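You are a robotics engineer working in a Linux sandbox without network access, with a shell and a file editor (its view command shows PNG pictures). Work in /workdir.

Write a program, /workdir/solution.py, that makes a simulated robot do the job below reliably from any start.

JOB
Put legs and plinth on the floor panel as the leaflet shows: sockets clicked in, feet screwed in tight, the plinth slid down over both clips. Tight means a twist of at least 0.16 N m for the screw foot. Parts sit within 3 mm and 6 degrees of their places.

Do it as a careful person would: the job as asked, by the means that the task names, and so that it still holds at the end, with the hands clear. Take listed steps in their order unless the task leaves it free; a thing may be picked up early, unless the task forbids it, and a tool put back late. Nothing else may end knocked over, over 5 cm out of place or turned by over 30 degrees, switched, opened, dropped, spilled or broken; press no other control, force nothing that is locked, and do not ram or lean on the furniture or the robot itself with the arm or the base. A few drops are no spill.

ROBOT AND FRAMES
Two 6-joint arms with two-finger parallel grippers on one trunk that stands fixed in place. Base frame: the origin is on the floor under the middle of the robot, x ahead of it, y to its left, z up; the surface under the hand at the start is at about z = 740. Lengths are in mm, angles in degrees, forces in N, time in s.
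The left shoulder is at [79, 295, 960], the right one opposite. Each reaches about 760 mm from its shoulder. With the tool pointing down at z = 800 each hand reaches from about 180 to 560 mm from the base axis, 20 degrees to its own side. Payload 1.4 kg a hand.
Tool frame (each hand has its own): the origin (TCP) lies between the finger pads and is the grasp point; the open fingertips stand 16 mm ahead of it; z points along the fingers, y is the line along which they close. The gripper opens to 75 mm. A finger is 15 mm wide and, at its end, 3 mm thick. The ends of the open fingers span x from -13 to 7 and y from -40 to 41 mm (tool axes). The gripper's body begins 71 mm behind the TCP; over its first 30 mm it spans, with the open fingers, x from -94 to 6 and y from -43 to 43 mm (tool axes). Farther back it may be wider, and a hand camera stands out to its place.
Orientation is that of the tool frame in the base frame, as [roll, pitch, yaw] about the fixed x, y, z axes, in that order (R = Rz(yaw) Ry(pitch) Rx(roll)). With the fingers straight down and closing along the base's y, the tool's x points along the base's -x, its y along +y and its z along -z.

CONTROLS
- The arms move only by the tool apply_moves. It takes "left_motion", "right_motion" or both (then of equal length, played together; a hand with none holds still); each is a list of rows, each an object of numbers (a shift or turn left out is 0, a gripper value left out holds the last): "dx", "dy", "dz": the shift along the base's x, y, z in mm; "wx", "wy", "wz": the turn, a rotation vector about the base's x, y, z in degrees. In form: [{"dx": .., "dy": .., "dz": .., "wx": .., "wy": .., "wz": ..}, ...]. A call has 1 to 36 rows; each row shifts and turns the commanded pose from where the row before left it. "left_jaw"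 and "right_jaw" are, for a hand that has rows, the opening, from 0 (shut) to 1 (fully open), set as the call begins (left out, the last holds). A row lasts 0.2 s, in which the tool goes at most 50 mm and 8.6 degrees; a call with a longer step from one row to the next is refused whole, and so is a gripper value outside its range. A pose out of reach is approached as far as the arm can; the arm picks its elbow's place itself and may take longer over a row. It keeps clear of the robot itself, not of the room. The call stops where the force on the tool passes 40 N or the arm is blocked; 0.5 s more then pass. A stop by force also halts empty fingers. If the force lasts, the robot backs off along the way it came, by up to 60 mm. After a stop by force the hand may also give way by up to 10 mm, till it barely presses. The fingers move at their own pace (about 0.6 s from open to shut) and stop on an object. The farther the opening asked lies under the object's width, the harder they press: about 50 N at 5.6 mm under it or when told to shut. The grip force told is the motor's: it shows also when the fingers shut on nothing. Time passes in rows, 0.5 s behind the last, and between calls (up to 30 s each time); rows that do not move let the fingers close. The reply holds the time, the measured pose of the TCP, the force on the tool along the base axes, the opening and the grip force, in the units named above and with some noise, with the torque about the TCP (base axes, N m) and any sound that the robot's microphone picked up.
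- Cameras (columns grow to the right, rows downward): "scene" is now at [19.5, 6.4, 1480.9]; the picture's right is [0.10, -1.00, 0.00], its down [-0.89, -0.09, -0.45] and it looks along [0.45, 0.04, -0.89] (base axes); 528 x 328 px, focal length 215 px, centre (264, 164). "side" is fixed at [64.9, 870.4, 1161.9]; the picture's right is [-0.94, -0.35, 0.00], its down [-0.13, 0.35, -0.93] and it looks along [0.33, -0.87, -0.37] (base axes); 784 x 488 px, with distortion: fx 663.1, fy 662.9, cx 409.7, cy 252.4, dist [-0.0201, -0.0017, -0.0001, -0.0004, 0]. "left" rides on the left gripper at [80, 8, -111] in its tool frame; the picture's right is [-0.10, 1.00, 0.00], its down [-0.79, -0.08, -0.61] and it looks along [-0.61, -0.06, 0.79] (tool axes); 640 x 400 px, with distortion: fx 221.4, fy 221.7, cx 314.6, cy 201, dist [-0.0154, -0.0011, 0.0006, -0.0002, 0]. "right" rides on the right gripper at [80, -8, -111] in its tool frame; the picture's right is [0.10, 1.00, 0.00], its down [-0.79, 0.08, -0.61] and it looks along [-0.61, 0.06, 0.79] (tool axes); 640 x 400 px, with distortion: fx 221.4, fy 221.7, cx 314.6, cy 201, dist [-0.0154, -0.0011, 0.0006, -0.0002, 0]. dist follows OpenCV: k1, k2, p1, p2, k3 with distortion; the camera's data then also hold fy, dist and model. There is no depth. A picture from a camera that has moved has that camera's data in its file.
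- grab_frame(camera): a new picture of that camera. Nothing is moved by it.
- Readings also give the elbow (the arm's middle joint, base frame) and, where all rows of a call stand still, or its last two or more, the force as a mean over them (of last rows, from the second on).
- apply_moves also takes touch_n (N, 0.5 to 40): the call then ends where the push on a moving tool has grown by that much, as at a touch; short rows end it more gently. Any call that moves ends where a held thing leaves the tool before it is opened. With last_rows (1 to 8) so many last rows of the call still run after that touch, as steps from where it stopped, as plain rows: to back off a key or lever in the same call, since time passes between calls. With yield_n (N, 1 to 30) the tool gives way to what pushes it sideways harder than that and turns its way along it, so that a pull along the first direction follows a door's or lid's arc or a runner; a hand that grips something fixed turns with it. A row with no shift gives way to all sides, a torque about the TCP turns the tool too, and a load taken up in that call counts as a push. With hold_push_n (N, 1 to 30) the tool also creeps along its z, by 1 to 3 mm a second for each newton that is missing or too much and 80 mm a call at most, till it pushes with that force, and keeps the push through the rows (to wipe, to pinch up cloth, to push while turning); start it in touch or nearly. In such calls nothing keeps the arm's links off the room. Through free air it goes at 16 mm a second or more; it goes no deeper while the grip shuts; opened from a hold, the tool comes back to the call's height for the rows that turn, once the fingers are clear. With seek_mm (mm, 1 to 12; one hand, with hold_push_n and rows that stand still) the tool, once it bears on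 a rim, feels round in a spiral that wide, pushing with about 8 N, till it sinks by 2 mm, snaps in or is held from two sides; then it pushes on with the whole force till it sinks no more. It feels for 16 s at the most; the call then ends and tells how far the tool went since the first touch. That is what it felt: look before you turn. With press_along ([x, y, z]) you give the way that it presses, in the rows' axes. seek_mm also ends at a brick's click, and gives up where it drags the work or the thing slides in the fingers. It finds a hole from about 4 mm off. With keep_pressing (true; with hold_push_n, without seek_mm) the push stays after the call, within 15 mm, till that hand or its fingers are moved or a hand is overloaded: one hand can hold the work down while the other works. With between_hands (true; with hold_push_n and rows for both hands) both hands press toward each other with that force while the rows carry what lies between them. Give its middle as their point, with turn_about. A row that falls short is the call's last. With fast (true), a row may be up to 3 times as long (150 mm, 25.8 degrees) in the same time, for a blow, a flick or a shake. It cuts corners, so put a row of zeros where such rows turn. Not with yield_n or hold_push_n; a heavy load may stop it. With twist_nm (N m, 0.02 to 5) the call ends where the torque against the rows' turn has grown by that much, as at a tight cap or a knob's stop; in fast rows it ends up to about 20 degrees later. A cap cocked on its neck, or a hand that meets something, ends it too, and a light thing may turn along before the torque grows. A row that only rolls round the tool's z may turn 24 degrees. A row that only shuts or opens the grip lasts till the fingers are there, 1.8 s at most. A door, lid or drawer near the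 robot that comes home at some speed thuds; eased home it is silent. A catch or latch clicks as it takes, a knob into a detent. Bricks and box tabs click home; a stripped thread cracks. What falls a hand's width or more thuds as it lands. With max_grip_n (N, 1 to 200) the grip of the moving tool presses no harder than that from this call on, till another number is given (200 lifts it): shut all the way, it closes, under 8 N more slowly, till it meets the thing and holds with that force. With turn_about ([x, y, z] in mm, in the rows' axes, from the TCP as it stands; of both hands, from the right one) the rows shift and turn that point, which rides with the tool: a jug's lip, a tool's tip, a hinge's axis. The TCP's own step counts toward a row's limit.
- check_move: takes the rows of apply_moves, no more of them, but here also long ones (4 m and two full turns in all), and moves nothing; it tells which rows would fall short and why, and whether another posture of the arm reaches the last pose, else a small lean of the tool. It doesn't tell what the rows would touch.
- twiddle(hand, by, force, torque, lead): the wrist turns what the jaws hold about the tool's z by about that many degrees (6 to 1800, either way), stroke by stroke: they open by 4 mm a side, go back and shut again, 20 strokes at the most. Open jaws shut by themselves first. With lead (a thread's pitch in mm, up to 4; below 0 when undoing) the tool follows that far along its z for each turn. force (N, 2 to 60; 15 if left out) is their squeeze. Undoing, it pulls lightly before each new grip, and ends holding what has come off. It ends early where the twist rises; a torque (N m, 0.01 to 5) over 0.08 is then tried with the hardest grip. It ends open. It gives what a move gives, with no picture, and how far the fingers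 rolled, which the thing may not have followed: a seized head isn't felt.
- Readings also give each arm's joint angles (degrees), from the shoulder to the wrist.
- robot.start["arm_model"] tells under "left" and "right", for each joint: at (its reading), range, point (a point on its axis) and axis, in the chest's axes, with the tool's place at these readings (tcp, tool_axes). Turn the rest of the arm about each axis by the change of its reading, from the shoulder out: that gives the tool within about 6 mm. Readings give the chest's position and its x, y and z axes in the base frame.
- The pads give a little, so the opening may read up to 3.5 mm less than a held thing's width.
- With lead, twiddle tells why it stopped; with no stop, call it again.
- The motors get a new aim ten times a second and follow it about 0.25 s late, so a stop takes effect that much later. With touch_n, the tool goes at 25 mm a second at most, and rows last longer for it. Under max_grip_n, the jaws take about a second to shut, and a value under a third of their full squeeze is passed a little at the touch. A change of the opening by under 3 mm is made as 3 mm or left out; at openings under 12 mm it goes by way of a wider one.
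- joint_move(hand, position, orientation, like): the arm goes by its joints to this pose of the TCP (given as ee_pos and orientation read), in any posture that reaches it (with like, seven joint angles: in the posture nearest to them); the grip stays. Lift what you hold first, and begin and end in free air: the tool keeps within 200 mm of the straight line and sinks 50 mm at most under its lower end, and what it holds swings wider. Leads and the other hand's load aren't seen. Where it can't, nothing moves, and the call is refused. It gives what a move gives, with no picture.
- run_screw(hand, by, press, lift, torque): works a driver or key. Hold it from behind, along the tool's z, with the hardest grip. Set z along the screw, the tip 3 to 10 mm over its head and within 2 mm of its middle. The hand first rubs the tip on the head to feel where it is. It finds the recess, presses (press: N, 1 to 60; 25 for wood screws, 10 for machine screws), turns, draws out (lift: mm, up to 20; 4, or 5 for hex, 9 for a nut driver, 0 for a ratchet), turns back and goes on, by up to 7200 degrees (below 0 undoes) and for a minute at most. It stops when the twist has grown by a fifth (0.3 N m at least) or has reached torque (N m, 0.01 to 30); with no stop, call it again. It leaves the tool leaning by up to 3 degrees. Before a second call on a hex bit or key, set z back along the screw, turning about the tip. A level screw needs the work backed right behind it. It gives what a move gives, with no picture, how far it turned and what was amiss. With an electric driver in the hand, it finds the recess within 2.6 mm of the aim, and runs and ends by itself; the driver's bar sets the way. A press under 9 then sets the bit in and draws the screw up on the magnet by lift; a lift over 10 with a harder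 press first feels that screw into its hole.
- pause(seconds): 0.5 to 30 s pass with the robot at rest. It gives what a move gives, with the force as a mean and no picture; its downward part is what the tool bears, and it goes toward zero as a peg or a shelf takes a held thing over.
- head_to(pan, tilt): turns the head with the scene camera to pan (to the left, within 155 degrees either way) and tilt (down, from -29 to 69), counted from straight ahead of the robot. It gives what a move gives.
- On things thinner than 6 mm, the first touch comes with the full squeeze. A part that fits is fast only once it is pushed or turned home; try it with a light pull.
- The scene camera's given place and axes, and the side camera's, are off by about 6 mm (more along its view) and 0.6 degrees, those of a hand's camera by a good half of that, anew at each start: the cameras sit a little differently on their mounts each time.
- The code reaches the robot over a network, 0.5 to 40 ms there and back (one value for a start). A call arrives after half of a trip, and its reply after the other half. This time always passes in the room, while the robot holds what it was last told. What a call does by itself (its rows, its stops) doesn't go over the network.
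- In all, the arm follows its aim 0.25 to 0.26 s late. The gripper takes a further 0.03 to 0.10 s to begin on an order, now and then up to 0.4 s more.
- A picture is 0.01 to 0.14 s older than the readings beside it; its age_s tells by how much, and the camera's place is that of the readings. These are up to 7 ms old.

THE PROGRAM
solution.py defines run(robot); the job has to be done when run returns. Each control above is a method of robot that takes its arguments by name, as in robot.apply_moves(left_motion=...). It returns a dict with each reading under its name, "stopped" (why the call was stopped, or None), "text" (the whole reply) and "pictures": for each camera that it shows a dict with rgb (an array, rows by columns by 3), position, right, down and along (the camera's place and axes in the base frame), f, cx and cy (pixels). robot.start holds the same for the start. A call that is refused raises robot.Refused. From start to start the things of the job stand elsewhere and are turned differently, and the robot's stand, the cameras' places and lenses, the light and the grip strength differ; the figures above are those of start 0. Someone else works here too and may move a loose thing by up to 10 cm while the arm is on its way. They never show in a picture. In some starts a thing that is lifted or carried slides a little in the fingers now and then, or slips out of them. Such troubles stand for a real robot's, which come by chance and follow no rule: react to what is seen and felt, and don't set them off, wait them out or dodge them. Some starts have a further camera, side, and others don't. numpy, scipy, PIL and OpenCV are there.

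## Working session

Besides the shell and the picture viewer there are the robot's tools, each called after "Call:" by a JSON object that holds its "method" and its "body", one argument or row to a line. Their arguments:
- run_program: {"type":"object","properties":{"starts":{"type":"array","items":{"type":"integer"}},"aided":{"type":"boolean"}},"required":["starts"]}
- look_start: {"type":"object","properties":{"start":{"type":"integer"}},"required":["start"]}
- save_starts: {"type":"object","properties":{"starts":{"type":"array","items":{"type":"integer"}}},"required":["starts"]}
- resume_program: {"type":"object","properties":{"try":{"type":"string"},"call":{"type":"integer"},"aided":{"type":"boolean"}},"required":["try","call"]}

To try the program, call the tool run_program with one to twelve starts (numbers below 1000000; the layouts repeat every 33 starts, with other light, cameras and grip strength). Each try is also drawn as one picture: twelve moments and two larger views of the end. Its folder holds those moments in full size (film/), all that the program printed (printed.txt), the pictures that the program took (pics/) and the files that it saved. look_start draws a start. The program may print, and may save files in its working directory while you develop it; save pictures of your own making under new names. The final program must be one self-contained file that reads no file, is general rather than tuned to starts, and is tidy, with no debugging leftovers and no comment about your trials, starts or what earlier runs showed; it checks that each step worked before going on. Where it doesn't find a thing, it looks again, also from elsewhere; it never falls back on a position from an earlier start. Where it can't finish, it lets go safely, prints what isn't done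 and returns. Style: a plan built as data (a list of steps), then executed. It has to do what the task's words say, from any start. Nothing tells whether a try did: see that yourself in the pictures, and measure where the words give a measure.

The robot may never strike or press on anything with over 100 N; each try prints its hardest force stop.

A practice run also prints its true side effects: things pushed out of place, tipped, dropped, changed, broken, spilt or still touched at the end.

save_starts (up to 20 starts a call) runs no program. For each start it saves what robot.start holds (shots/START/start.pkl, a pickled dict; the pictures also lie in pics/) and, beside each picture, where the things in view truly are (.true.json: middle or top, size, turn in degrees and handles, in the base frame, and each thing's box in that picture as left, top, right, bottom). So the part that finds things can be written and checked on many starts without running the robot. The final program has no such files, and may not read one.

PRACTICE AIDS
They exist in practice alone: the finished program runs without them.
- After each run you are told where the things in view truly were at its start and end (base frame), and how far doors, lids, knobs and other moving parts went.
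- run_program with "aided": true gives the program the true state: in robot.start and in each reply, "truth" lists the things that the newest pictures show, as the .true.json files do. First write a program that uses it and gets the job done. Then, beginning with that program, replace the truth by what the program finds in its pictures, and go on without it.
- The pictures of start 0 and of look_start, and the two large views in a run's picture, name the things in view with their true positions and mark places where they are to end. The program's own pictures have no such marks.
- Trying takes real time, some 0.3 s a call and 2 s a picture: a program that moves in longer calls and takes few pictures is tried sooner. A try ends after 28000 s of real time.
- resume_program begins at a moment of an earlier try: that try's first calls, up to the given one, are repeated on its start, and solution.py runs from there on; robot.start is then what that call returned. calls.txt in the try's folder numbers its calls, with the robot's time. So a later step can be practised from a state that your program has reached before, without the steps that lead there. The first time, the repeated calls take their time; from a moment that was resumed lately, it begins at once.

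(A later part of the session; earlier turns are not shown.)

```bash
cd /workdir; ls; wc -l src/*.py; cat mk.sh; cat ov.py
```

```text
C.pkl
D.pkl
__pycache__
base.py
bore.npy
cal.pkl
cal.py
cal2.py
cal3.py
cal4.py
cam.py
ce.py
cs.py
cy.py
d1.py
d2.py
dbg.py
dev.py
dims.py
e1.py
e10.py
e11.py
e12.py
e13.py
e2.py
e3.py
e4.py
e5.py
e6.py
e7.py
e8.py
e9.py
ed.py
es.py
exlib.py
exp.py
fix1.py
fix2.py
harness.py
ih.pkl
ih.py
ihd.py
ihe.py
ihf.py
ihg.py
kin0.py
lg.sh
lg2.sh
lint.py
lq.sh
mem.py
mk.sh
mos.py
o1.txt
o_cal.py
o_r.py
ov.py
ov_jm.py
ovs.py
pe.py
pe_out.txt
pics
pl.py
pp.py
pp2.py
pq.py
pr.py
q1.py
q2.py
q3.py
recal.py
runs
sb.sh
shots
solution.py
sp.py
src
src_old
st.py
start0
stat.py
t1.py
t10.py
t11.py
t12.py
t13.py
t14.py
t15.py
t16.py
t17.py
t18.py
t19.py
t2.py
t20.py
t21.py
t22.py
t3.py
t4.py
t5.py
t6.py
t7.py
t8.py
t9.py
tr.py
v
z1.py
z10.py
z11.py
z2.py
z3.py
z4.py
z5.py
z6.py
z7.py
z8.py
z9.py
    24 src/00_head.py
   150 src/10_geometry.py
   121 src/20_parts.py
   143 src/25_kinematics.py
   158 src/30_vision.py
   133 src/40_arm.py
   146 src/45_room.py
   129 src/50_calibration.py
   290 src/55_finding.py
   186 src/60_grasps.py
   318 src/65_bench.py
   195 src/70_holding.py
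   150 src/72_scooping.py
    44 src/73_fetching.py
   211 src/75_fitting.py
   118 src/78_screwing.py
   120 src/80_plan.py
  2636 total
#!/bin/bash
cd /workdir; (for f in src/*.py; do cat $f; echo; echo; done; cat harness.py "$@") > solution.py; python3 -m py_compile solution.py
MAXSET = 16; LIMIT = 5400
```

```bash
cd /workdir; cat src/70_holding.py
```

```text
# ---------------------------------------------------------------- holding a part

NO_FORCE = np.zeros(3)


class Hold:
    """A part in a hand. inside is its pose in the tool's frame; caught, it is in its place and can't be carried off."""

    def __init__(self, bench, part, move):
        self.bench, self.arm, self.part, self.width = bench, move.arm, part, move.width
        self.source, inside = part.place, inverse(self.arm.tool) @ part.place
        self.inside = shifted(inside, (0, -(inside @ move.grasp)[1, 3], 0))
        self.trim, self.caught = np.zeros(6), False

    @property
    def place(self):
        return self.arm.tool @ self.inside

    @property
    def firm(self):
        return -5.5 < self.arm.opening - self.width < 4

    def height_over(self, seat):
        return self.place[2, 3] - seat[2, 3]

    def joints_at(self, places):
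        return self.arm.build.joints(places @ inverse(self.inside))

    def aim_for(self, place, force=NO_FORCE):
        """The aim that brings the part to a place, bears its weight and has it push with a force."""
        kind, joints = self.part.kind, self.joints_at(place)
        return joints + self.trim + self.arm.build.strain(joints, carry(place, kind.middle), force + UP * kind.weight)

    def check_grip(self):
        if not self.firm:
            raise Setback(f"the {self.part.kind.name} has slipped from the fingers")

    def play(self, path, **options):
        self.arm.play(path, **options)
        self.check_grip()

    def carry_to(self, place):
        self.trim = np.zeros(6)
        load = carry(self.inside, self.part.kind.shape.points[::5])
        follow(self.arm, route(self.arm, self.aim_for(place), self.bench.obstacles(self.part), self.width, load))
        self.check_grip()

    def glide(self, place, force=NO_FORCE, mm=8):
        """Move the part straight to a place."""
        count = rows_needed(self.place, place, mm, 4)
        path = self.joints_at(np.r_[[self.place], between(self.place, place, count)])
        leads = np.linspace(self.arm.aim - path[0], self.aim_for(place, force) - path[-1], count + 1)
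        self.play(eased(self.arm.aim, (path + leads)[1:]))

    def settle(self, place):
        self.arm.settle(place @ inverse(self.inside), tries=2)
        self.trim = self.trim + self.arm.aim - self.aim_for(place)

    def steer(self, place):
        """Lean later aims against the way in which the part has drifted off a place."""
        miss = np.clip(step_to(self.place, place) * (1, 1, 0, 0, 0, 0), -4, 4)
        self.trim = self.trim + self.joints_at(nudged(self.place, 0.7 * miss)) - self.joints_at(self.place)

    def stir(self, place, force, swings):
        """Push the part toward a place while it swings to and fro by each of the steps in turn."""
        steps = np.concatenate([np.outer(np.sin(np.arange(1, 9) * np.pi / 4), swing) for swing in swings])
        shares = np.minimum(np.arange(1, len(steps) + 1) / 3, 1)
        middles = self.arm.aim + np.outer(shares, self.aim_for(place, force) - self.arm.aim)
        self.play(middles + self.joints_at(nudged(place, steps)) - self.joints_at(place))

    def look(self, spread=1.0, watcher=None):
        """Find how the part lies in the fingers, by the hand's own camera or the other's. Gives the picture."""
        kind, view = self.part.kind, (watcher or self.arm).look()
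        if watcher:
            self.play([self.arm.aim])
            view.covers.append((hand_shape(round(self.width)), self.arm.tool))
        tool, place = self.arm.tool, self.place
        lever = place[:3, 3] - carry(tool, (0, 0, 8))
        slack = np.array((3, 3, 3, 1, 2, 1) if kind is PLINTHS else (3, 1.5, 3, 2, 7, 6)) + bool(watcher) * 0.8
        others = self.bench.things(self.part)

        def fitted(guess, width, tries):
            return locate_part(kind, guess, [view], doubt(width * slack, tool, lever), others, tries)

        fit = fitted(place, spread, int(15 + 20 * spread))
        if kind is PLINTHS and not watcher and spread <= 1:  # seen end on, from very near: only a clear fit counts
            self.inside = inverse(tool) @ fit.place if fit.support > 0.6 and fit.seen > 30 else self.inside
            return view
        rivals = [fitted(raised(fit.place, -slide), 0.7, 3) for slide in (6, 12, 18, 24)]
        if spread >= 1:
            rivals += [fitted(guess, 0.7, 3) for guess in turned_alikes(kind, fit.place, [view], others)]
        if kind is FEET:
            rivals += [fitted(guess, 0.7, 3) for guess in flipped_alikes(kind, fit.place)]
        if kind is PLINTHS:
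            rivals += [fitted(fit.place @ pose((slide, 0, 0)), spread, 8) for slide in (-12, -6, 6, 12)]
        if fit.support < 0.45:
            rivals += [fitted(place, 3, 75), *(fitted(raised(place, -slide), 1, 15) for slide in (10, 20))]
        fit = likeliest(kind, [fit, *(rival for rival in rivals if rival.support > 0.42)], [view], others, 0.05)
        if fit.support < 0.3:
            raise Setback(f"the {kind.name} can't be made out in the fingers")
        self.inside = inverse(tool) @ fit.place
        return view

    def sight(self, slot, seat, spread=1.0, watcher=None):
        """Measure the part and the panel in one picture. Gives the seat as it is seen there."""
        view = self.look(spread, watcher)
        self.part.place = self.place
        return slot.nearest(self.bench.measure_panel(view), seat)

    def let_go(self, lift=PICK_LIFT):
        arm = self.arm
        arm.relax()
        self.part.place = self.place
        arm.set_fingers(opening_for(self.width))
        self.bench.hold = None
        if self.part.kind is PLINTHS:  # it topples at a touch
            arm.line(arm.aimed @ pose((0, 0, -15)), 5)
        withdraw(arm, lift)


def withdraw(arm, lift=PICK_LIFT):
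    """Take open fingers up and away from what is between them."""
    tool = arm.aimed
    path = arm.build.joints(np.r_[between(tool, raised(tool, lift), math.ceil(lift / 12)), [hover_of(tool, lift)]])
    reachable = list(itertools.takewhile(lambda joints: joint_room(joints) > 0, path))
    arm.play(eased(arm.aim, reachable or [arm.aim]))


def come_over(bench, part, move, replan):
    """Bring a hand over a part and look at it, till the grasp that suits what is seen is at hand."""
    for _ in range(4):
        arm, tool = move.arm, part.place @ move.grasp
        bench.park(bench.other(arm))
        bench.go(arm, arm.build.joints(hover_of(tool, PICK_LIFT)), opening_for(move.width))
        if not bench.confirm(part, [arm.look()]):
            raise Setback(f"the {part.kind.name} isn't where it was")
        seen = part.place @ move.grasp
        cost = crowding(arm, seen[None], np.array([move.width]), PICK_LIFT, bench.obstacles(part))[0]
        if np.abs(step_to(tool, seen)).max() < 6 and np.isfinite(cost):
            return move
        move = replan()
        if move is None:
            break
    raise Setback(f"no sure grasp on the {part.kind.name} was found")


def come_down(bench, arm, tool):
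    """Lower open fingers to a tool pose from over it."""
    arm.line(raised(tool, PICK_LIFT))
    arm.line(raised(tool, 2), 10)
    arm.settle(tool)
    miss = arm.tool[:3, 3] - tool[:3, 3]
    if np.hypot(*miss[:2]) > 4 or miss[2] > 4:
        tips = carry(arm.tool, np.concatenate(both_fingers(np.array([[1, 1.5, 16]]), arm.opening)))
        bench.bumps += [(BUMP, pose(tip)) for tip in tips if tip[2] < TRAY_CLUTTER_Z + 5]
        withdraw(arm)
        raise Setback("something is in the fingers' way")


def take(bench, part, move):
    """Come down on a part from over it, and grip it."""
    arm = move.arm
    come_down(bench, arm, part.place @ move.grasp)
    tool = arm.tool
    arm.set_fingers(0, max_grip_n=200)
    hold = Hold(bench, part, move)
    if not hold.firm or arm.distance_to(tool) > 7:
        arm.set_fingers(opening_for(move.width))
        withdraw(arm)
        raise Setback(f"the {part.kind.name} wasn't gripped as meant")
    bench.hold = hold
    return hold


def lift_off(hold, spread=1.0):
    heights = [PICK_LIFT, PICK_LIFT + TABLE_Z - lowest(hold.part.kind, hold.place),
               *(slot.kind.entry + 15 for slot in hold.bench.entered_by(hold.part))]
    hold.glide(raised(hold.place, max(heights)), mm=10)
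    hold.look(spread)
    hold.part.place = hold.place


def set_down(hold, place):
    """Stand the part at a place, let go, and see how it has come to rest."""
    hold.carry_to(raised(place, PICK_LIFT))
    with contextlib.suppress(Setback):
        hold.look(0.5)
    hold.glide(raised(place, 8))
    hold.settle(raised(place, 8))
    hold.glide(raised(place, -1), -UP * 2, mm=4)
    if hold.height_over(place) > 4:
        hold.glide(raised(place, -1), -UP * 6, mm=4)
    hold.let_go()
    if not hold.bench.confirm(hold.part, [hold.arm.look()], spread=2):
        raise Setback(f"the {hold.part.kind.name} didn't stay where it was set down")
```

```bash
cd /workdir; cat src/80_plan.py
```

```text
# ---------------------------------------------------------------- the plan

MOST_SETBACKS, MOST_SETBACKS_A_STEP = 24, 7


@dataclass
class Step:
    name: str
    done: Callable[[], bool]
    do: Callable[[], None]
    setbacks: int = 0


def free_hands(bench):
    """Let go of what is held: where it is if it is caught there or has gone, else where it can stand."""
    hold = bench.hold
    if hold is None:
        return
    with contextlib.suppress(Stopped):
        hold.arm.relax()
    hold.part.place = hold.place
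    bench.park(bench.other(hold.arm))
    if hold.caught or not hold.firm:
        return hold.let_go()
    withdraw(hold.arm, 20)
    hold.part.place = hold.place
    move = bench.plan_move(hold.part, bench.resting_sites(hold.part), regrasp=False)
    set_down(hold, move.goal if move else hold.source)


def take_stock(bench):
    free_hands(bench)
    bench.survey()


def steps_for(bench, slot):
    def out_of_reach():
        lying = [part for part in bench.loose if part.kind is PLINTHS and part.place[2, 1] > 0.9]
        return [part for part in lying if lowest(PLINTHS, part.place) < TRAY_Z and not plan_scoop(bench, part, part.place)]

    steps = [
        Step(f"make room for {slot.name}", lambda: slot.part or not bench.in_the_way(slot),
             lambda: put_aside(bench, bench.in_the_way(slot)[0])),
        Step(f"put in {slot.name}", lambda: slot.part,
             lambda: (hang_plinth if slot.kind is PLINTHS else put_in)(bench, slot)),
    ]
    if slot.kind is PLINTHS:
        steps.insert(0, Step("push the plinth round", lambda: not out_of_reach(), lambda: shove(bench, out_of_reach()[0])))
    if slot.kind is FEET:
        steps.append(Step(f"screw {slot.name} tight", lambda: slot.fast, lambda: tighten(bench, slot)))
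    return steps


def preparing_steps(bench):
    """A plinth that lies rails up can only be had by its rails. It is stood up while the empty panel gives room."""
    def plinths(test):
        begun = any(slot.part for slot in bench.slots)
        return [part for part in bench.loose if part.kind is PLINTHS and test(part) and not begun]

    def rails_up():
        return plinths(lambda part: part.place[2, 1] < -0.8)

    def on_panel():
        return plinths(lambda part: bench.over_panel(part, 20))

    table = [site for part in rails_up() for site in sites_under(bench, part)]
    return [
        Step("stand the plinth up", lambda: not rails_up(), lambda: put_aside(bench, rails_up()[0])),
        Step("take the plinth off the panel", lambda: not on_panel(), lambda: put_aside(bench, on_panel()[0], table)),
    ] if table else []


def assembly_steps(bench):
    """The leaflet's steps: sockets (the nearest first), tubes, clips, plinth, feet."""
    first, *sockets = sorted(bench.slots[:SOCKETS.count], key=lambda slot: slot.poses(bench.panel)[0][0, 3])
    return [
        *preparing_steps(bench),
        *steps_for(bench, first),
        Step("draw the panel within reach", lambda: bench.panel[0, 3] < PANEL_WITHIN or all(s.part for s in sockets),
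             lambda: draw_panel_near(bench, first)),
        *(step for slot in sockets + bench.slots[SOCKETS.count:] for step in steps_for(bench, slot)),
        Step("look the work over", lambda: bench.inspected, bench.inspect),
    ]


def execute(bench, plan):
    """Do the first step that isn't done, again and again. Tells whether all have got done."""
    for _ in range(3 * len(plan) + 3 * MOST_SETBACKS):
        step = next((step for step in plan if not step.done()), None)
        if step is None:
            return True
        if step.setbacks >= MOST_SETBACKS_A_STEP or bench.setbacks >= MOST_SETBACKS:
            break
        try:
            step.do()
        except Exception as trouble:
            print(f"{step.name}: {trouble}")
            step.setbacks, bench.setbacks = step.setbacks + 1, bench.setbacks + 1
            bench.surveyed = isinstance(trouble, Flaw)
    return False


def stand_clear(bench):
    for action in (free_hands, free_hands, lambda _: bench.hold and bench.hold.let_go(),
                   *(functools.partial(Bench.park, arm=arm, wary=True) for arm in bench.arms * 2)):
            action(bench)


def run(robot):
    bench = Bench(robot)
    plan = [Step("find the panel and the parts", lambda: bench.surveyed, lambda: take_stock(bench))]
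    try:
        if execute(bench, plan):
            execute(bench, plan + assembly_steps(bench))
    except Exception as trouble:
        print(f"The plan broke off: {trouble}")
    stand_clear(bench)
    undone = [slot.name for slot in bench.slots if not slot.done]
    print(f"Not done: {', '.join(undone)}." if undone else "All parts are in place.")
```

```bash
cd /workdir; cat src/00_head.py src/10_geometry.py src/20_parts.py
```

```text
"""Puts the legs and the plinth on a unit's floor panel: sockets, tubes, clips, plinth, feet.

The arms are soft and read their poses some degrees off, so all fine work goes by the hands' cameras. The panel's
edges and holes first serve as a yardstick for the arms' errors. The parts are found by colour and fitted by their
edges. Each is measured in the fingers, in one picture with the panel, felt into its place, and looked at once it is
let go. The plan is a list of steps, each with a test of whether it is done; after a setback, the hands are freed,
the table is looked over anew, and the first step that isn't done is taken up again.

Lengths are in mm, angles in degrees, forces in N. Poses are 4x4 matrices in the base frame.
"""

import contextlib
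import functools
import itertools
import math
from collections.abc import Callable
from dataclasses import dataclass

import cv2
import numpy as np
from scipy import ndimage
from scipy.optimize import least_squares
from scipy.spatial import ConvexHull
from scipy.spatial.transform import Rotation
# ---------------------------------------------------------------- geometry

UP = np.array([0.0, 0.0, 1.0])


def turn(vector):
    """Rotation matrix of a rotation vector in degrees."""
    return cv2.Rodrigues(np.radians(np.array(vector, float)))[0]


def turn_of(matrix):
    """Rotation vector, in degrees, of a rotation matrix or a pose."""
    return np.degrees(Rotation.from_matrix(matrix[:3, :3]).as_rotvec())


def pose(place=(0, 0, 0), rotation=(0, 0, 0)):
    """4x4 pose from a place and a rotation matrix or vector."""
    result = np.eye(4)
    result[:3, :3] = turn(rotation) if np.ndim(rotation) == 1 else rotation
    result[:3, 3] = place
    return result


def yawed(degrees):
    return pose(rotation=(0, 0, degrees))


def inverse(p):
    return np.linalg.inv(p)


def carry(p, points):
    """Points of the frame p (or of each of many frames), in the frame that p is given in."""
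    origin = p[:3, 3] if p.ndim == 2 else p[..., None, :3, 3]
    return np.asarray(points, float) @ np.swapaxes(p[..., :3, :3], -1, -2) + origin


def nudged(p, step):
    """p shifted by step[:3] and turned about its origin by step[3:], in world axes (also for many steps)."""
    step = np.asarray(step, float)
    result = np.broadcast_to(p, (*step.shape[:-1], 4, 4)).copy()
    result[..., :3, :3] = Rotation.from_rotvec(step[..., 3:], True).as_matrix() @ p[..., :3, :3]
    result[..., :3, 3] += step[..., :3]
    return result


def shifted(p, shift):
    result = p.copy()
    result[..., :3, 3] += shift
    return result


def raised(p, height):
    return shifted(p, UP * height)


def step_to(a, b):
    """The step with which nudged() takes a to b."""
    return np.r_[b[:3, 3] - a[:3, 3], turn_of(b[:3, :3] @ a[:3, :3].T)]


def unit(vectors):
    return vectors / (np.linalg.norm(vectors, axis=-1, keepdims=True) + 1e-12)


def heading(vector):
    return math.degrees(math.atan2(vector[1], vector[0]))


def tilt_of(p):
    return math.degrees(math.acos(np.clip(p[2, 2], -1, 1)))


def wrapped(angle, period=360):
    return (angle + period / 2) % period - period / 2


def ring(radius, z, sides=40, phase=0.0):
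    angles = np.radians(phase) + np.arange(sides) * 2 * np.pi / sides
    return np.c_[radius * np.cos(angles), radius * np.sin(angles), np.full(sides, z)]


def prism(radius, low, high, sides=40, phase=0.0):
    return np.r_[ring(radius, low, sides, phase), ring(radius, high, sides, phase)]


def box(xs, ys, zs):
    return np.array(list(itertools.product(xs, ys, zs)), float)


class Shape:
    """A union of convex solids, with the rims of its holes and points along all its edges."""

    def __init__(self, solids, rims=(), spacing=2.5):
        self.solids, self.rims, self.planes, lines = solids, rims, [], []
        for vertices in solids:
            hull = ConvexHull(vertices)
            self.planes.append(np.unique(hull.equations.round(6), axis=0))
            for face, others in enumerate(hull.neighbors):
                for corner, other in enumerate(others):
                    first, second = hull.equations[[face, other], :3]
                    if face < other and first @ second < 0.9999:
                        ends = vertices[np.delete(hull.simplices[face], corner)]
                        lines.append((*ends, first, second, first @ second > 0.95))
        for loop, normal in rims:
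            lines += [(a, b, normal, normal, False) for a, b in zip(loop, np.roll(loop, 1, 0))]
        rows = []
        for a, b, first, second, smooth in lines:
            length = np.linalg.norm(b - a)
            count = math.ceil(length / spacing)
            rows += [np.r_[a + (b - a) * (k + 0.5) / count, (b - a) / length, first, second,
                           smooth, length / count] for k in range(count)]
        rows = np.array(rows)
        self.points, self.tangents, self.first, self.second = np.split(rows[:, :12], 4, axis=1)
        self.smooth, self.lengths = rows[:, 12] > 0, rows[:, 13]
        self.corners = np.concatenate(solids)
        self.radius = np.linalg.norm(self.corners, axis=1).max()

    def hides(self, points, eye, margin):
        """Which points the shape, grown by margin, hides from the eye (all in its own frame)."""
        hidden = np.zeros(len(points), bool)
        for planes in self.planes:
            near = points @ planes[:, :3].T + planes[:, 3] - margin
            slope = near - (planes[:, :3] @ eye + planes[:, 3] - margin) + 1e-9
            crossing = near / slope
            enter = np.where(slope > 0, crossing, 0).max(1)
            leave = np.where(slope < 0, crossing, 1).min(1)
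            hidden |= np.maximum(enter, 0) < np.minimum(leave, 1)
        return hidden

    def distance(self, points):
        """Roughly how far the points (in its own frame) lie outside of the shape."""
        return np.min([(points @ p[:, :3].T + p[:, 3]).max(-1) for p in self.planes], axis=0)

    def edges_from(self, eye):
        """Indices of the edge points that can be seen from the eye."""
        sight = eye - self.points
        first, second = (sight * self.first).sum(1) > 0, (sight * self.second).sum(1) > 0
        chosen = np.flatnonzero(np.where(self.smooth, first ^ second, first | second))
        return chosen[~self.hides(self.points[chosen], eye, -0.15)]


def surface_points(vertices, spacing):
    """Points on the faces of a convex solid, about that far apart."""
    hull, points = ConvexHull(vertices), []
    for a, b, c in vertices[hull.simplices]:
        count = math.ceil(2 * max(np.linalg.norm([b - a, c - a, c - b], axis=1)) / spacing)
        points += [a + (i * (b - a) + j * (c - a)) / count for i in range(count + 1) for j in range(count + 1 - i)]
    points = np.r_[vertices[hull.vertices], points]
    return points[np.unique((points / spacing).round(), axis=0, return_index=True)[1]]
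# ---------------------------------------------------------------- the parts
# Each part's frame has its z axis up as the part is to end, and its origin on the face that seats.

TABLE_Z, TRAY_Z, PANEL_Z = 740.0, 749.5, 758.0
LEG_PLACES = ((-105, 80), (105, 80), (-105, -100), (105, -100))  # the first two: plinth side (+y)
PEG_OFFSETS = (-25, 25)
PEG_LENGTH, PLATE, BOSS_TOP = 10, 4, 25.3
HEX_LENGTH, TUBE_LENGTH = 18.5, 90
CLIP_HEIGHT, TAB_END = 14, 37
FOOT_HEIGHT, DISC = 42, 12
BOARD = 16

HOLES = np.array([(x, y + offset, 0) for x, y in LEG_PLACES for offset in PEG_OFFSETS], float)
PANEL = Shape([box((-149, 149), (-150, 150), (-18, 0))], [(ring(5, 0, 16) + hole, UP) for hole in HOLES], 5)
SOCKET = Shape(
    [box((-26.5, 26.5), (-34.5, 34.5), (0.1, PLATE - 0.1)), prism(20.8, PLATE - 0.1, BOSS_TOP),
     *(prism(4.5, -PEG_LENGTH, 0, 24) + (0, y, 0) for y in PEG_OFFSETS)],
    [(ring(16.7, BOSS_TOP, 6, 30), UP)])
TUBE = Shape([prism(15, 0, HEX_LENGTH, 6, 30), prism(16.5, HEX_LENGTH, TUBE_LENGTH)], [(ring(12.3, TUBE_LENGTH), UP)])
CLIP_RING = Shape([prism(21, 0, CLIP_HEIGHT)])
CLIP_TAB = Shape([box((-3.5, 3.5), (21, TAB_END - 3), (3, 11)),
                  box((-10, 10), (TAB_END - 3, TAB_END), (0, CLIP_HEIGHT))])
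CLIP = Shape([*CLIP_RING.solids, *CLIP_TAB.solids], [(ring(16.8, CLIP_HEIGHT), UP), (ring(16.8, 0), -UP)])
FOOT = Shape([prism(27, FOOT_HEIGHT - DISC, FOOT_HEIGHT), np.r_[ring(9, 0), prism(11.7, 2.7, FOOT_HEIGHT - DISC)]])
PLINTH = Shape(
    [box((-149, 149), (0, BOARD), (0, 100)),
     *(box((x + side * 4.7, x + side * 14.7), (-9, 0), (21, 51)) for x in (-105, 105) for side in (-1, 1))], spacing=5)


@dataclass(eq=False)
class Kind:
    """A sort of part."""

    name: str
    shape: Shape
    count: int
    colour: str
    period: float  # it is the same again after this turn about its z axis
    rests: tuple  # (share, least, greatest) tilt of its z axis as it may lie about
    stands: tuple  # turns from upright in which it can be set down
    seat: float  # height of its origin over the panel when it has been put in
    entry: float  # height over the seat at which it first meets what takes it
    weight: float = 0.3

    @property
    def middle(self):
        return (self.shape.corners.min(0) + self.shape.corners.max(0)) / 2

    @property
    def round(self):
        return self.period <= 60

    def in_line(self, step):
        """Whether a part that is this step away from its seat can be inside of what takes it."""
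        play, tilt = (4.5, 5.5) if self in (SOCKETS, PLINTHS) else (12, 8)
        return np.hypot(*step[:2]) < play and np.hypot(*step[3:5]) < tilt


UPRIGHT = (0, 0, 0)
SOCKETS = Kind("socket", SOCKET, 4, "dark", 180, ((4, 0, 4), (5, 8, 48), (1, 60, 110), (1, 176, 180)),
               ((0, 24, 0), (0, -24, 0)), 0, PEG_LENGTH)
TUBES = Kind("tube", TUBE, 4, "grey", 60, ((2, 0, 3), (4, 88, 92), (2, 10, 170), (1, 177, 180)),
             (UPRIGHT, (90, 0, 0), (0, 90, 0)), 6, 20)
CLIPS = Kind("clip", CLIP, 2, "orange", 360, ((1, 0, 3), (2, 3, 28)), (UPRIGHT,), 26, 70)
FEET = Kind("foot", FOOT, 4, "dark", 20, ((3, 0, 3), (3, 55, 70), (1, 5, 175), (1, 177, 180)),
            (UPRIGHT, (62, 0, 0), (0, 62, 0), (98, 0, 0), (0, 98, 0)), 80, 16)
PLINTHS = Kind("plinth", PLINTH, 1, "blue", 360, ((3, 0, 2), (3, 88, 92), (1, 5, 85)), (UPRIGHT,), 0, 27, weight=3.0)
KINDS = (SOCKETS, TUBES, CLIPS, FEET, PLINTHS)
THREAD_LENGTH, THREAD_TURN = 12, 1440


@dataclass(eq=False)
class Part:
    kind: Kind
    place: np.ndarray


@dataclass(eq=False)
class Slot:
    """A part's place on the panel. fast: the part in it has been clicked or screwed home; turned: by how far."""

    name: str
    kind: Kind
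    spot: tuple
    part: Part = None
    fast: bool = False
    turned: float = 0
    tried: bool = False
    doubts: int = 0

    @property
    def done(self):
        return self.part is not None and (self.fast or self.kind is not FEET)

    def poses(self, panel):
        """The ways that a part can sit in it."""
        sunk = THREAD_LENGTH * self.turned / THREAD_TURN
        return [panel @ pose((*self.spot, self.kind.seat - sunk), (0, 0, yaw)) for yaw in range(0, 360, self.kind.period)]

    def nearest(self, panel, place):
        return min(self.poses(panel), key=lambda seat: abs(step_to(seat, place)[5]))

    def has_entered(self, panel, place):
        """Whether a part at that place has found its way in, though it may not be home."""
        step = step_to(self.nearest(panel, place), place)
        return step[2] < self.kind.entry - 2.5 and self.kind.in_line(step)

    def holds(self, seat, place, leeway=1.0):
        """Whether a part at that place is home."""
        limits = np.array([3, 3, 3, 4, 4, 180 if self.kind.round else 3 if self.kind is CLIPS else 4])
        step = step_to(seat, place)
        step[2] = max(step[2], step[2] / 2)
        return bool((np.abs(step) < leeway * limits).all())


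@functools.cache
def panel_with(slots):
    """The panel and the parts in these slots as one shape."""
    things = [(PANEL, pose()), *((slot.kind.shape, slot.poses(pose())[0]) for slot in slots)]
    return Shape([carry(place, solid) for shape, place in things for solid in shape.solids],
                 [(carry(place, loop), normal) for shape, place in things for loop, normal in shape.rims], 4)
```

```bash
cd /workdir; cat src/72_scooping.py src/73_fetching.py
```

```text
# ---------------------------------------------------------------- scooping up what no plain grasp reaches

SCOOP_RUN, SCOOP_RISE = 12, 12  # a fingertip starts so far from the edge, and so high


@dataclass
class Scoop:
    """One fingertip slides along the table to an edge; as the fingers shut, the part swings into line with them.

    In the part's frame: the grasp that comes of it, the point where the edge meets the table, the ways in and up."""

    grasp: np.ndarray
    width: float
    cost: float
    swing: float
    edge: np.ndarray
    way: np.ndarray
    up: np.ndarray
    depth: float
    opening: float
    bearing: float  # N on the table as it slides

    def tool(self, opening, depth):
        """The tool's pose with the lower fingertip on the table, that far past the edge."""
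        side = np.cross(self.up, self.way)
        tool = pose(rotation=turn(side * self.swing) @ self.grasp[:3, :3])
        tips = (carry(tool, corners) for corners in both_fingers(FINGER_TIP[:4], opening))
        tip = min(tips, key=lambda corners: corners.mean(0) @ self.up)
        foremost = self.way * (tip @ self.way).max() + self.up * (tip @ self.up).min() + side * (tip @ side).mean()
        return shifted(tool, self.edge + self.way * depth - foremost)

    def stages(self):
        """Where the open hand starts and where it ends, both somewhat raised."""
        return [shifted(self.tool(opening_for(self.width), depth), self.up * SCOOP_RISE)
                for depth in (-SCOOP_RUN, self.depth)]


@functools.cache
def scoops_on(kind):
    """A clip is scooped by the wall of its ring, a plinth that lies on its rails by its upper edge."""
    scoops = []
    if kind is CLIPS:
        for angle, side, lean in itertools.product(range(140, 401, 10), (90, -90), range(32, 53, 3)):
            out = turn(UP * angle)[:, 0]
            grasp = pose(out * 19 + UP * 21) @ pointing(angle + side)
            scoops.append(Scoop(grasp, 6, lean / 4, -lean, out * 21, -out, UP, 6, 26, 0))
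    if kind is PLINTHS:
        for x, yaw, pitch, swing in itertools.product(range(-60, 61, 20), (0, 180), range(0, 46, 3), (30, 33)):
            grasp = pose((x, BOARD / 2, 87)) @ pointing(yaw, pitch) @ pose((0, 0, -16))
            cost = abs(x) / 10 + pitch / 10 + (swing - 30)
            scoops.append(Scoop(grasp, BOARD, cost, swing, np.array([x, -9, 100]), -UP, np.array([0, 1, 0]), 17, 30, 2.5))
    return [scoop for scoop in scoops if carry(scoop.stages[1], hand_points(round(opening_for(scoop.width)))[1])
            .dot(scoop.up).min() > scoop.edge @ scoop.up + SCOOP_RISE + 2]


def plan_scoop(bench, part, place):
    """The best scoop for a part at a place, as a move that has the scoop's start for its grasp."""
    scoops = [scoop for scoop in scoops_on(part.kind) if place[2, :3] @ scoop.up > (0.993 if part.kind is PLINTHS else 0.8)]
    moves = []
    for arm in bench.arms if scoops else ():
        starts, ends = place @ np.swapaxes([scoop.stages for scoop in scoops], 0, 1)
        costs = np.maximum(*(reach_costs(arm, tools, Site(place)) for tools in (starts, ends)))
        costs += [scoop.cost for scoop in scoops]
        for k in np.argsort(costs)[:min(40, np.isfinite(costs).sum())]:
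            tools, widths = np.array([starts[k], ends[k]]), np.full(2, scoops[k].width)
            cost = 2 * REGRASP_COST + costs[k] + crowding(arm, tools, widths, PICK_LIFT, bench.obstacles(part)).max()
            moves.append(Move(cost, arm, scoops[k].stages[0], scoops[k].width, None, False, scoops[k]))
    return min((move for move in moves if np.isfinite(move.cost)), key=lambda move: move.cost, default=None)


def lean_on_table(arm, force):
    """Let the fingertips bear on what is under them."""
    aim = arm.joints + arm.build.strain(arm.joints, carry(arm.tool, (0, 0, 16)), -UP * force)
    arm.play(eased(arm.aim, joint_path(arm, [arm.aim, aim], 6, 3)))


def scoop_up(bench, part, move):
    """Come down before a part, slide a fingertip up to it, and shut the fingers while that one stays on the table."""
    arm, scoop = move.arm, move.scoop
    come_down(bench, arm, part.place @ move.grasp)
    start, goal = (part.place @ scoop.tool(scoop.opening, depth) for depth in (-SCOOP_RUN, scoop.depth))
    arm.line(shifted(arm.aimed, (start - arm.tool)[:3, 3]), 4, opening=scoop.opening)
    lean_on_table(arm, 3)
    lean_on_table(arm, scoop.bearing)
    for _ in range(5):
        shift = (goal - arm.tool)[:3, 3] * (1, 1, 0)
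        if shift @ part.place[:3, :3] @ scoop.way < 2:
            break
        arm.line(shifted(arm.aimed, shift), 4)
    lean_on_table(arm, 4)
    arm.set_fingers(0, max_grip_n=7)
    arm.set_fingers(0, max_grip_n=200)
    arm.relax()
    bench.hold = hold = Hold(bench, part, move)
    hold.inside = inverse(scoop.grasp)
    hold.source = raised(hold.place, max(0, TABLE_Z - lowest(part.kind, hold.place)))
    return hold


def shoves_on(place):
    """For a plinth on its rails: a fingertip's way in its frame, and where that leaves the plinth.

    It is rocked back if it has tipped onto its upper edge, else swivelled by one end."""
    def turned_about(point, vector):
        return place @ pose(point, vector) @ pose(np.negative(point))

    if tilt_of(place) > 96:
        yield [(0, BOARD + 10, 10), (0, BOARD - 16, 10)], turned_about((0, -9, 51), (90 - tilt_of(place), 0, 0))
    else:
        for angle, end in itertools.product((16, 24), (-1, 1)):
            way = [(125 * end, 2, 118), (125 * end, 2, 105 - 235 * math.sin(math.radians(angle)))]
            yield way, turned_about((-105 * end, 0, 36), (0, angle * end, 0))


def plan_shove(bench, part):
    """The arm, the tool's poses and the outcome of the shove that best lets a plinth be scooped."""
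    options = []
    for way, place in shoves_on(part.place):
        scoop = plan_scoop(bench, part, place)
        room = gap_from(PLINTHS, place, bench.things(part)) > 10
        for arm, pitch in itertools.product(bench.arms, range(0, 46, 15)) if room else ():
            tools = np.array([pose(tip) @ pointing(0, pitch) @ pose((0, 0, -16)) for tip in carry(part.place, way)])
            costs = reach_costs(arm, tools, Site(place))
            costs += crowding(arm, tools, np.zeros(2), PICK_LIFT, bench.obstacles(part))
            cost = costs.max() + np.linalg.norm(np.subtract(*way)) / 4 + (scoop.cost if scoop else 1000)
            options.append((cost, arm, tools, place))
    cost, *shove = min(options, key=lambda option: option[0], default=[np.inf])
    if np.isinf(cost):
        raise Setback("no way was found to get at the plinth")
    return shove


def shove(bench, part):
    """Push a lying plinth with shut fingers."""
    arm, tools, _ = plan_shove(bench, part)
    bench.park(bench.other(arm))
    bench.go(arm, arm.build.joints(hover_of(tools[0], PICK_LIFT)), 0)
    if not bench.confirm(part, [arm.look()]):
        raise Setback("the plinth isn't where it was")
    mover, tools, place = plan_shove(bench, part)
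    if mover is not arm or arm.distance_to(tools[0]) > 80:
        raise Setback("the plinth doesn't lie as it seemed to")
    come_down(bench, arm, tools[0])
    arm.line(shifted(arm.aimed, (tools[1] - tools[0])[:3, 3]), 5)
    arm.line(shifted(arm.aimed, 10 * unit((tools[0] - tools[1])[:3, 3])), 5)
    withdraw(arm)
    part.place = place
    if not bench.confirm(part, [arm.look()], spread=4):
        raise Setback("the plinth didn't go as it was pushed")
# ---------------------------------------------------------------- fetching a part


def plan_way(bench, part, ends):
    """A part's first move on its way to one of the ends. It is scooped up if plain grasps are very awkward."""
    moves = [bench.plan_move(part, ends)]
    if moves[0] is None or moves[0].cost > 5 * REGRASP_COST:
        moves.append(plan_scoop(bench, part, part.place))
    if not any(moves):
        bench.bumps.clear()
    return min(filter(None, moves), key=lambda move: move.cost, default=None)


def fetch(bench, part, move, ends, slot=None):
    """Take a part, changing the grasp on the way as needed. Gives the hold and the end that it suits."""
    for _ in range(4):
        if move is None:
            break
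        move = come_over(bench, part, move, lambda: plan_way(bench, part, ends))
        hold = (scoop_up if move.scoop else take)(bench, part, move)
        if move.last and slot and slot.has_entered(bench.panel, part.place):
            return hold, move.goal
        lift_off(hold, 2 if move.scoop else 1)
        move = bench.plan_move(part, ends) or move
        if move.scoop:
            break
        if move.last:
            return hold, move.goal
        set_down(hold, move.goal)
        move = plan_way(bench, part, ends)
    raise Setback(f"no way was found to bring the {part.kind.name} to its place")


def put_aside(bench, part, ends=None):
    """Move a loose part to where it is out of the way."""
    ends = ends or bench.resting_sites(part)
    set_down(*fetch(bench, part, plan_way(bench, part, ends), ends))


def sites_under(bench, part):
    """Where a lying plinth can stand on the patch of table that it covers."""
    ridge = carry(part.place, (0, BOARD / 2, 50 - np.clip(250 * part.place[2, 2], -25, 25)))
    middle = pose((*ridge[:2], TABLE_Z), (0, 0, heading(part.place[:, 0])))
    return [Site(middle @ yawed(yaw) @ pose((0, -BOARD / 2, 0))) for yaw in (0, 180)]
```

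```bash
cd /workdir; cat src/75_fitting.py; cat z10.py
```

```text
# ---------------------------------------------------------------- putting parts in

SEARCHES = {  # how far a part swings sideways (mm) and is turned (degrees) in each round of feeling for the way in
    SOCKETS: ((6, 0), (8, 0), (10, 0), (10, 3), (10, -3), (12, 0), (12, 5), (12, -5)),
    TUBES: ((6, 0), (8, 0), (8, 7), (9, 0), (8, -7), (8, -15), (8, -23), (8, -31), (9, -19), (9, -7), (9, 4), (8, 13),
            (8, 21)),
    CLIPS: ((6, 0), (8, 0), (10, 0), (10, 0), (12, 0), (12, 0), (14, 0)),
    FEET: ((6, 0), (8, 0), (10, 0), (10, 0), (12, 0), (12, 0)),
}
SHAKES = ((2, 0), (3, 5), (4, 8), (5, 8), (7, 8), (12, 5))  # push (N) and swing (mm) for a part that sticks
PRESSES = (8, 14, 19, 23, 27, 31, 35, 38)
MOST_LAG = 135  # the robot takes an arm that trails its aim by much more for blocked
PANEL_WITHIN, PANEL_DRAWN_TO = 445, 405


def choose_part(bench, slot):
    """The loose part that is easiest to bring to a slot, its first move, and the ways that it may end."""
    kind = slot.kind
    parts = [part for part in bench.loose if part.kind is kind and slot.has_entered(bench.panel, part.place)]
    if not parts:
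        parts, slot.turned = [part for part in bench.loose if part.kind is kind], 0
    aside = carry(bench.panel, (0, 22, 10)) - bench.panel[:3, 3] if kind is PLINTHS else (0, 0, 0)
    ends = [Site(place, kind.entry + 20, kind is SOCKETS, aside) for place in slot.poses(bench.panel)]
    if not parts:
        raise Setback(f"no {kind.name} was found")
    for direct in (True, False):
        moves = [bench.plan_move(part, ends, regrasp=False) if direct else plan_way(bench, part, ends) for part in parts]
        options = sorted((option for option in zip(parts, moves) if option[1]), key=lambda option: option[1].cost)
        if options and (not direct or options[0][1].cost < 2 * REGRASP_COST):
            return *options[0], ends
    raise Setback(f"no way was found to bring a {kind.name} to its place")


def cross(radius, direction):
    return [np.r_[turn(UP * angle)[:, 0] * radius, 0, 0, 0] for angle in (direction, direction + 90)]


def stir_about(hold, slot, seat, inside):
    """Go through the rounds of the search till the part is inside. Where it sinks or catches, push harder."""
    for count, (radius, yaw) in enumerate(SEARCHES[slot.kind]):
        for push in (2.5, 3.5, 5):
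            height = hold.height_over(seat)
            if height < inside:
                return
            goal = raised(seat, min(slot.kind.entry, height)) @ yawed(yaw)
            hold.stir(goal, -UP * push, cross(radius, 34 * count))
            lag = step_to(goal, hold.place)[5]
            if hold.height_over(seat) > height - 1 and abs(lag) < 2:
                hold.steer(goal)
                break
            yaw += lag


def feel_way_in(hold, slot, seat):
    """Rest the part on what takes it and stir it about till it drops in. Gives the seat as it was felt."""
    entry, slot.tried = slot.kind.entry, True
    inside = entry - {SOCKETS: 3, TUBES: 9}.get(slot.kind, 6)  # a tube also sinks a little when its flats don't match
    hold.carry_to(raised(seat, entry + 18))
    for _ in range(3):
        seat = hold.sight(slot, seat)
        hold.glide(raised(seat, entry + 7), mm=6)
        seat = hold.sight(slot, seat, 0.4)
        hold.settle(raised(seat, entry + 4))
        hold.glide(raised(seat, entry - 3), -UP * 2.5, mm=3)
        stir_about(hold, slot, seat, inside)
        seat = hold.sight(slot, seat, 0.4)
        step = step_to(seat, hold.place)
        if step[2] < inside + 1 and slot.kind.in_line(step):
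            return nudged(seat, step * (1, 1, 0, 0, 0, slot.kind is not CLIPS))
        hold.arm.relax()
        hold.glide(raised(hold.place, entry + 18 - step[2]))
    raise Setback(f"{slot.name} didn't find its way in")


def work_down(hold, seat, sideways=NO_FORCE):
    """Slide a part down to its seat, shaking it the harder the more it sticks. Tells whether it got there."""
    along, across, about = np.r_[seat[:3, 0], 0, 0, 0], np.r_[seat[:3, 1], 0, 0, 0], np.r_[0, 0, 0, UP]
    ways = {PLINTHS: (along, along), TUBES: (along, across, about)}.get(hold.part.kind, (along, across))
    level, relief = 0, np.zeros(3)
    for _ in range(25):
        (push, swing), height = SHAKES[level], hold.height_over(seat)
        if height > 20 or hold.part.kind is PLINTHS:  # it would hit its seat hard, or slide in the fingers
            push = min(push, 8)
        lower, force = raised(seat, max(height - 14, -1)), sideways + relief - UP * push
        if swing:
            hold.stir(lower, force, swing * np.array(ways))
        else:
            hold.glide(lower, force, mm=5)
        if hold.height_over(seat) > height - 2:
            level += 1
            relief = np.clip(relief + 0.7 * (hold.arm.force + sideways) * (1, 1, 0), -4, 4)
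        if hold.height_over(seat) < 1 or level == len(SHAKES) or (level > 1 and hold.height_over(seat) < 2.5):
            break
    return hold.height_over(seat) < 2.5


def true_up(hold, slot, seat, watcher=None):
    """Shift and turn a part that has play in its seat till it is seen in the middle of that."""
    for _ in range(4):
        seat = hold.sight(slot, seat, 0.4, watcher)
        step = step_to(hold.place, seat) * ((1, 1, 0, 0, 0, 0) if watcher else (0, 0, 0, 0, 0, 1))
        if np.linalg.norm(step) < 1.5:
            break
        step = np.clip(step, -5, 5)
        hold.play([hold.arm.aim + hold.joints_at(nudged(hold.place, step)) - hold.joints_at(hold.place)] * 2)
    return seat


def click_in(hold, slot, seat):
    """Press a socket ever harder till it snaps home. Tells whether it is in."""
    arm, start = hold.arm, hold.arm.joints
    strain = arm.build.strain(start, hold.place[:3, 3], -UP)
    arm.sounds.clear()
    for force in PRESSES:
        path = joint_path(arm, [arm.aim, start + strain * force], 12, 3)
        path = path[np.linalg.norm(arm.build.tool(path)[:, :3, 3] - arm.tool[:3, 3], axis=1) < MOST_LAG]
        if arm.sounds or not len(path):
            break
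        try:
            hold.play(path)
        except Stopped:
            break
    snapped = any("snap" in sound for sound in arm.sounds)
    arm.relax()
    seat = hold.sight(slot, seat, 0.4)
    return hold.height_over(seat) < (3.5 if snapped else 1.2)


def leave_in(hold, slot, watcher=None):
    """Let go of a part in its slot, and see that it stays as it should."""
    bench, part = hold.bench, hold.part
    hold.let_go(slot.kind.entry + 20)
    bench.loose.remove(part)
    slot.part = part
    bench.check(slot, watcher or hold.arm)


def put_in(bench, slot):
    hold, seat = fetch(bench, *choose_part(bench, slot), slot)
    if not slot.has_entered(bench.panel, hold.place):
        seat = feel_way_in(hold, slot, seat)
    hold.caught = True
    if slot.kind is SOCKETS:
        slot.fast = click_in(hold, slot, seat)
        if not slot.fast:
            raise Setback(f"{slot.name} didn't click in")
    else:
        work_down(hold, seat)
    if slot.kind is CLIPS:
        true_up(hold, slot, seat)
    leave_in(hold, slot)


def check_rails(hold, watcher):
    """See that the plinth's rails face the legs; once it hangs, these hide them."""
    views, others = [hold.look(1, watcher)], hold.bench.things(hold.part)
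    if rail_evidence(hold.place, views, others) < -0.03:
        places = flipped_alikes(PLINTHS, hold.place)
        place = max(places, key=lambda other: rail_evidence(other, views, others) + 0.1 * other[2, 2])
        hold.inside = inverse(hold.arm.tool) @ place
        raise Setback("the plinth is the wrong way round")


def hang_plinth(bench, slot):
    """Set the plinth's face against the clips' tabs and slide it down, while the other hand's camera watches."""
    hold, seat = fetch(bench, *choose_part(bench, slot), slot)
    watcher, out, entry = bench.other(hold.arm), seat[:3, 1], slot.kind.entry
    if not slot.has_entered(bench.panel, hold.place):
        hold.carry_to(shifted(seat, UP * (entry + 23) + out * 14))
    hold.part.place = hold.place
    bench.watch(watcher, carry(seat, box((-149, -105, 105, 149), (0,), (0, 30, 70))), -out)
    if not slot.has_entered(bench.panel, hold.place):
        check_rails(hold, watcher)
    for aside in (0, 4, -4):
        for gap, spread in ((14, 1), (4, 0.5)) if not slot.has_entered(bench.panel, hold.place) else ():
            seat = hold.sight(slot, seat, spread, watcher)
            hold.glide(shifted(seat, UP * entry + out * gap), mm=5)
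            hold.settle(shifted(seat, UP * entry + out * gap))
        against = seat @ pose((aside, -1.5, 0))
        hold.glide(raised(against, min(entry, hold.height_over(seat))), -out * 2.5, mm=3)
        if work_down(hold, against, -out * 2):
            hold.glide(seat, -UP * 2, mm=3)
            seat = true_up(hold, slot, seat, watcher)
            hold.caught = slot.holds(seat, hold.place, leeway=1.3)
            if hold.caught:
                return leave_in(hold, slot, watcher)
        hold.stir(raised(seat, entry), NO_FORCE, [np.r_[seat[:3, 0] * 5, 0, 0, 0]] * 2)
        hold.glide(shifted(seat, UP * (entry + 23) + out * 14))
    raise Setback("the plinth didn't slide down over the clips")


def draw_panel_near(bench, slot):
    """Slide the panel toward the robot by a socket that is fast in it, so that the far legs can be pressed."""
    part = slot.part
    goal = shifted(part.place, (PANEL_DRAWN_TO - bench.panel[0, 3], 0, 0))
    ends = [Site(goal, PICK_LIFT, pressed=True)]
    move = bench.plan_move(part, ends, regrasp=False)
    if move is None:
        raise Setback("no grasp was found by which to draw the panel nearer")
    hold = take(bench, part, come_over(bench, part, move, lambda: bench.plan_move(part, ends, regrasp=False)))
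    hold.caught, start = True, hold.place
    goal = shifted(start, goal[:3, 3] - part.place[:3, 3])
    for place in [*between(start, goal, rows_needed(start, goal, 12, 5)), goal, goal]:
        nearer = nudged(hold.place, np.clip(step_to(hold.place, place), -15, 15))
        aim = hold.arm.aim + hold.joints_at(nearer) - hold.arm.joints
        if hold.arm.distance_to(hold.arm.build.tool(aim)) < MOST_LAG / 1.5:
            hold.play(joint_path(hold.arm, [hold.arm.aim, aim], 5, 2))
    hold.arm.relax()
    bench.move_panel(hold.place @ inverse(start) @ bench.panel)
    hold.let_go()
    bench.surveyed = False
from dbg import *
run='054_start28'
b=bench_at(run,454); V=views(run,b,495,640)
part=[p for p in b.loose if p.kind is S.PLINTHS][0]; oth=b.things(part)
class A: pass
for k,e in ((496,[20.4,-0.2,49.4,0.3,1,0.3]),(503,[15.1,0.6,27.3,-0.1,-0.4,0.2]),(520,[14,0.6,27.2,0.1,-0.4,0]),(622,[13.2,5.2,40.8,2.3,.7,.7]),(626,[12.6,-1,25.7,-0.2,0.1,-0.5])):
    v=V[k]; seat=b.plinth_slot.poses(b.measure_panel(v,part))[0]; T=S.nudged(seat,np.array(e))
    h=S.Hold.__new__(S.Hold); h.bench,h.part,h.width=b,part,16; h.arm=A(); g=S.pose((0,8,80))@S.pointing(0,30)
    h.arm.tool=T@g; h.arm.aim=0; h.inside=S.inverse(g); h.play=lambda *a:None; w=A(); w.look=lambda:v
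    for sp in (1,1,0.5):
        t=time.time(); h.look(sp,w); print(k,S.step_to(seat,h.place).round(1),round(S.end_evidence(h.place,[v]),2),round(time.time()-t,1))
v=V[503]; seat=b.plinth_slot.poses(b.measure_panel(v,part))[0]; T=S.nudged(seat,np.array([12.4,5.6,28.4,-0.2,-4.6,-0.2]))
marks = S.carry(T, S.box((-152, -146, 146, 152), (0, S.BOARD), range(10, 91, 10))).reshape(4, 2, -1, 3)
bl,fr=S.colour_at(v,'blue',marks); print(bl.round(1).reshape(8,-1)); print(fr.min())
v=V[496]; seat=b.plinth_slot.poses(b.measure_panel(v,part))[0]
for e in ([19.2,0.4,49.8,0.2,2.6,0.2],[17.4,5.6,50.4,0.3,-3.6,-0.2]):
    T=S.nudged(seat,np.array(e)); f=S.locate_part(S.PLINTHS,T,[v],S.doubt((2,2,2,1,1,1),T),oth,8); print(S.step_to(seat,f.place).round(1),f.support,f.seen,S.end_evidence(f.place,[v]),S.contour_score(S.PLINTHS,f.place[None],[v],2.5),S.rail_evidence(f.place,[v],oth))
m=S.colour_maps(v)['blue']; cv2.imwrite('/tmp/a.png',np.concatenate([cv2.resize(m[::-1,::-1],None,fx=2,fy=2)[330:720,:,None].repeat(3,2),full(v,[(S.PLINTH,f.place)],oth,scale=2)[330:720]]))
```

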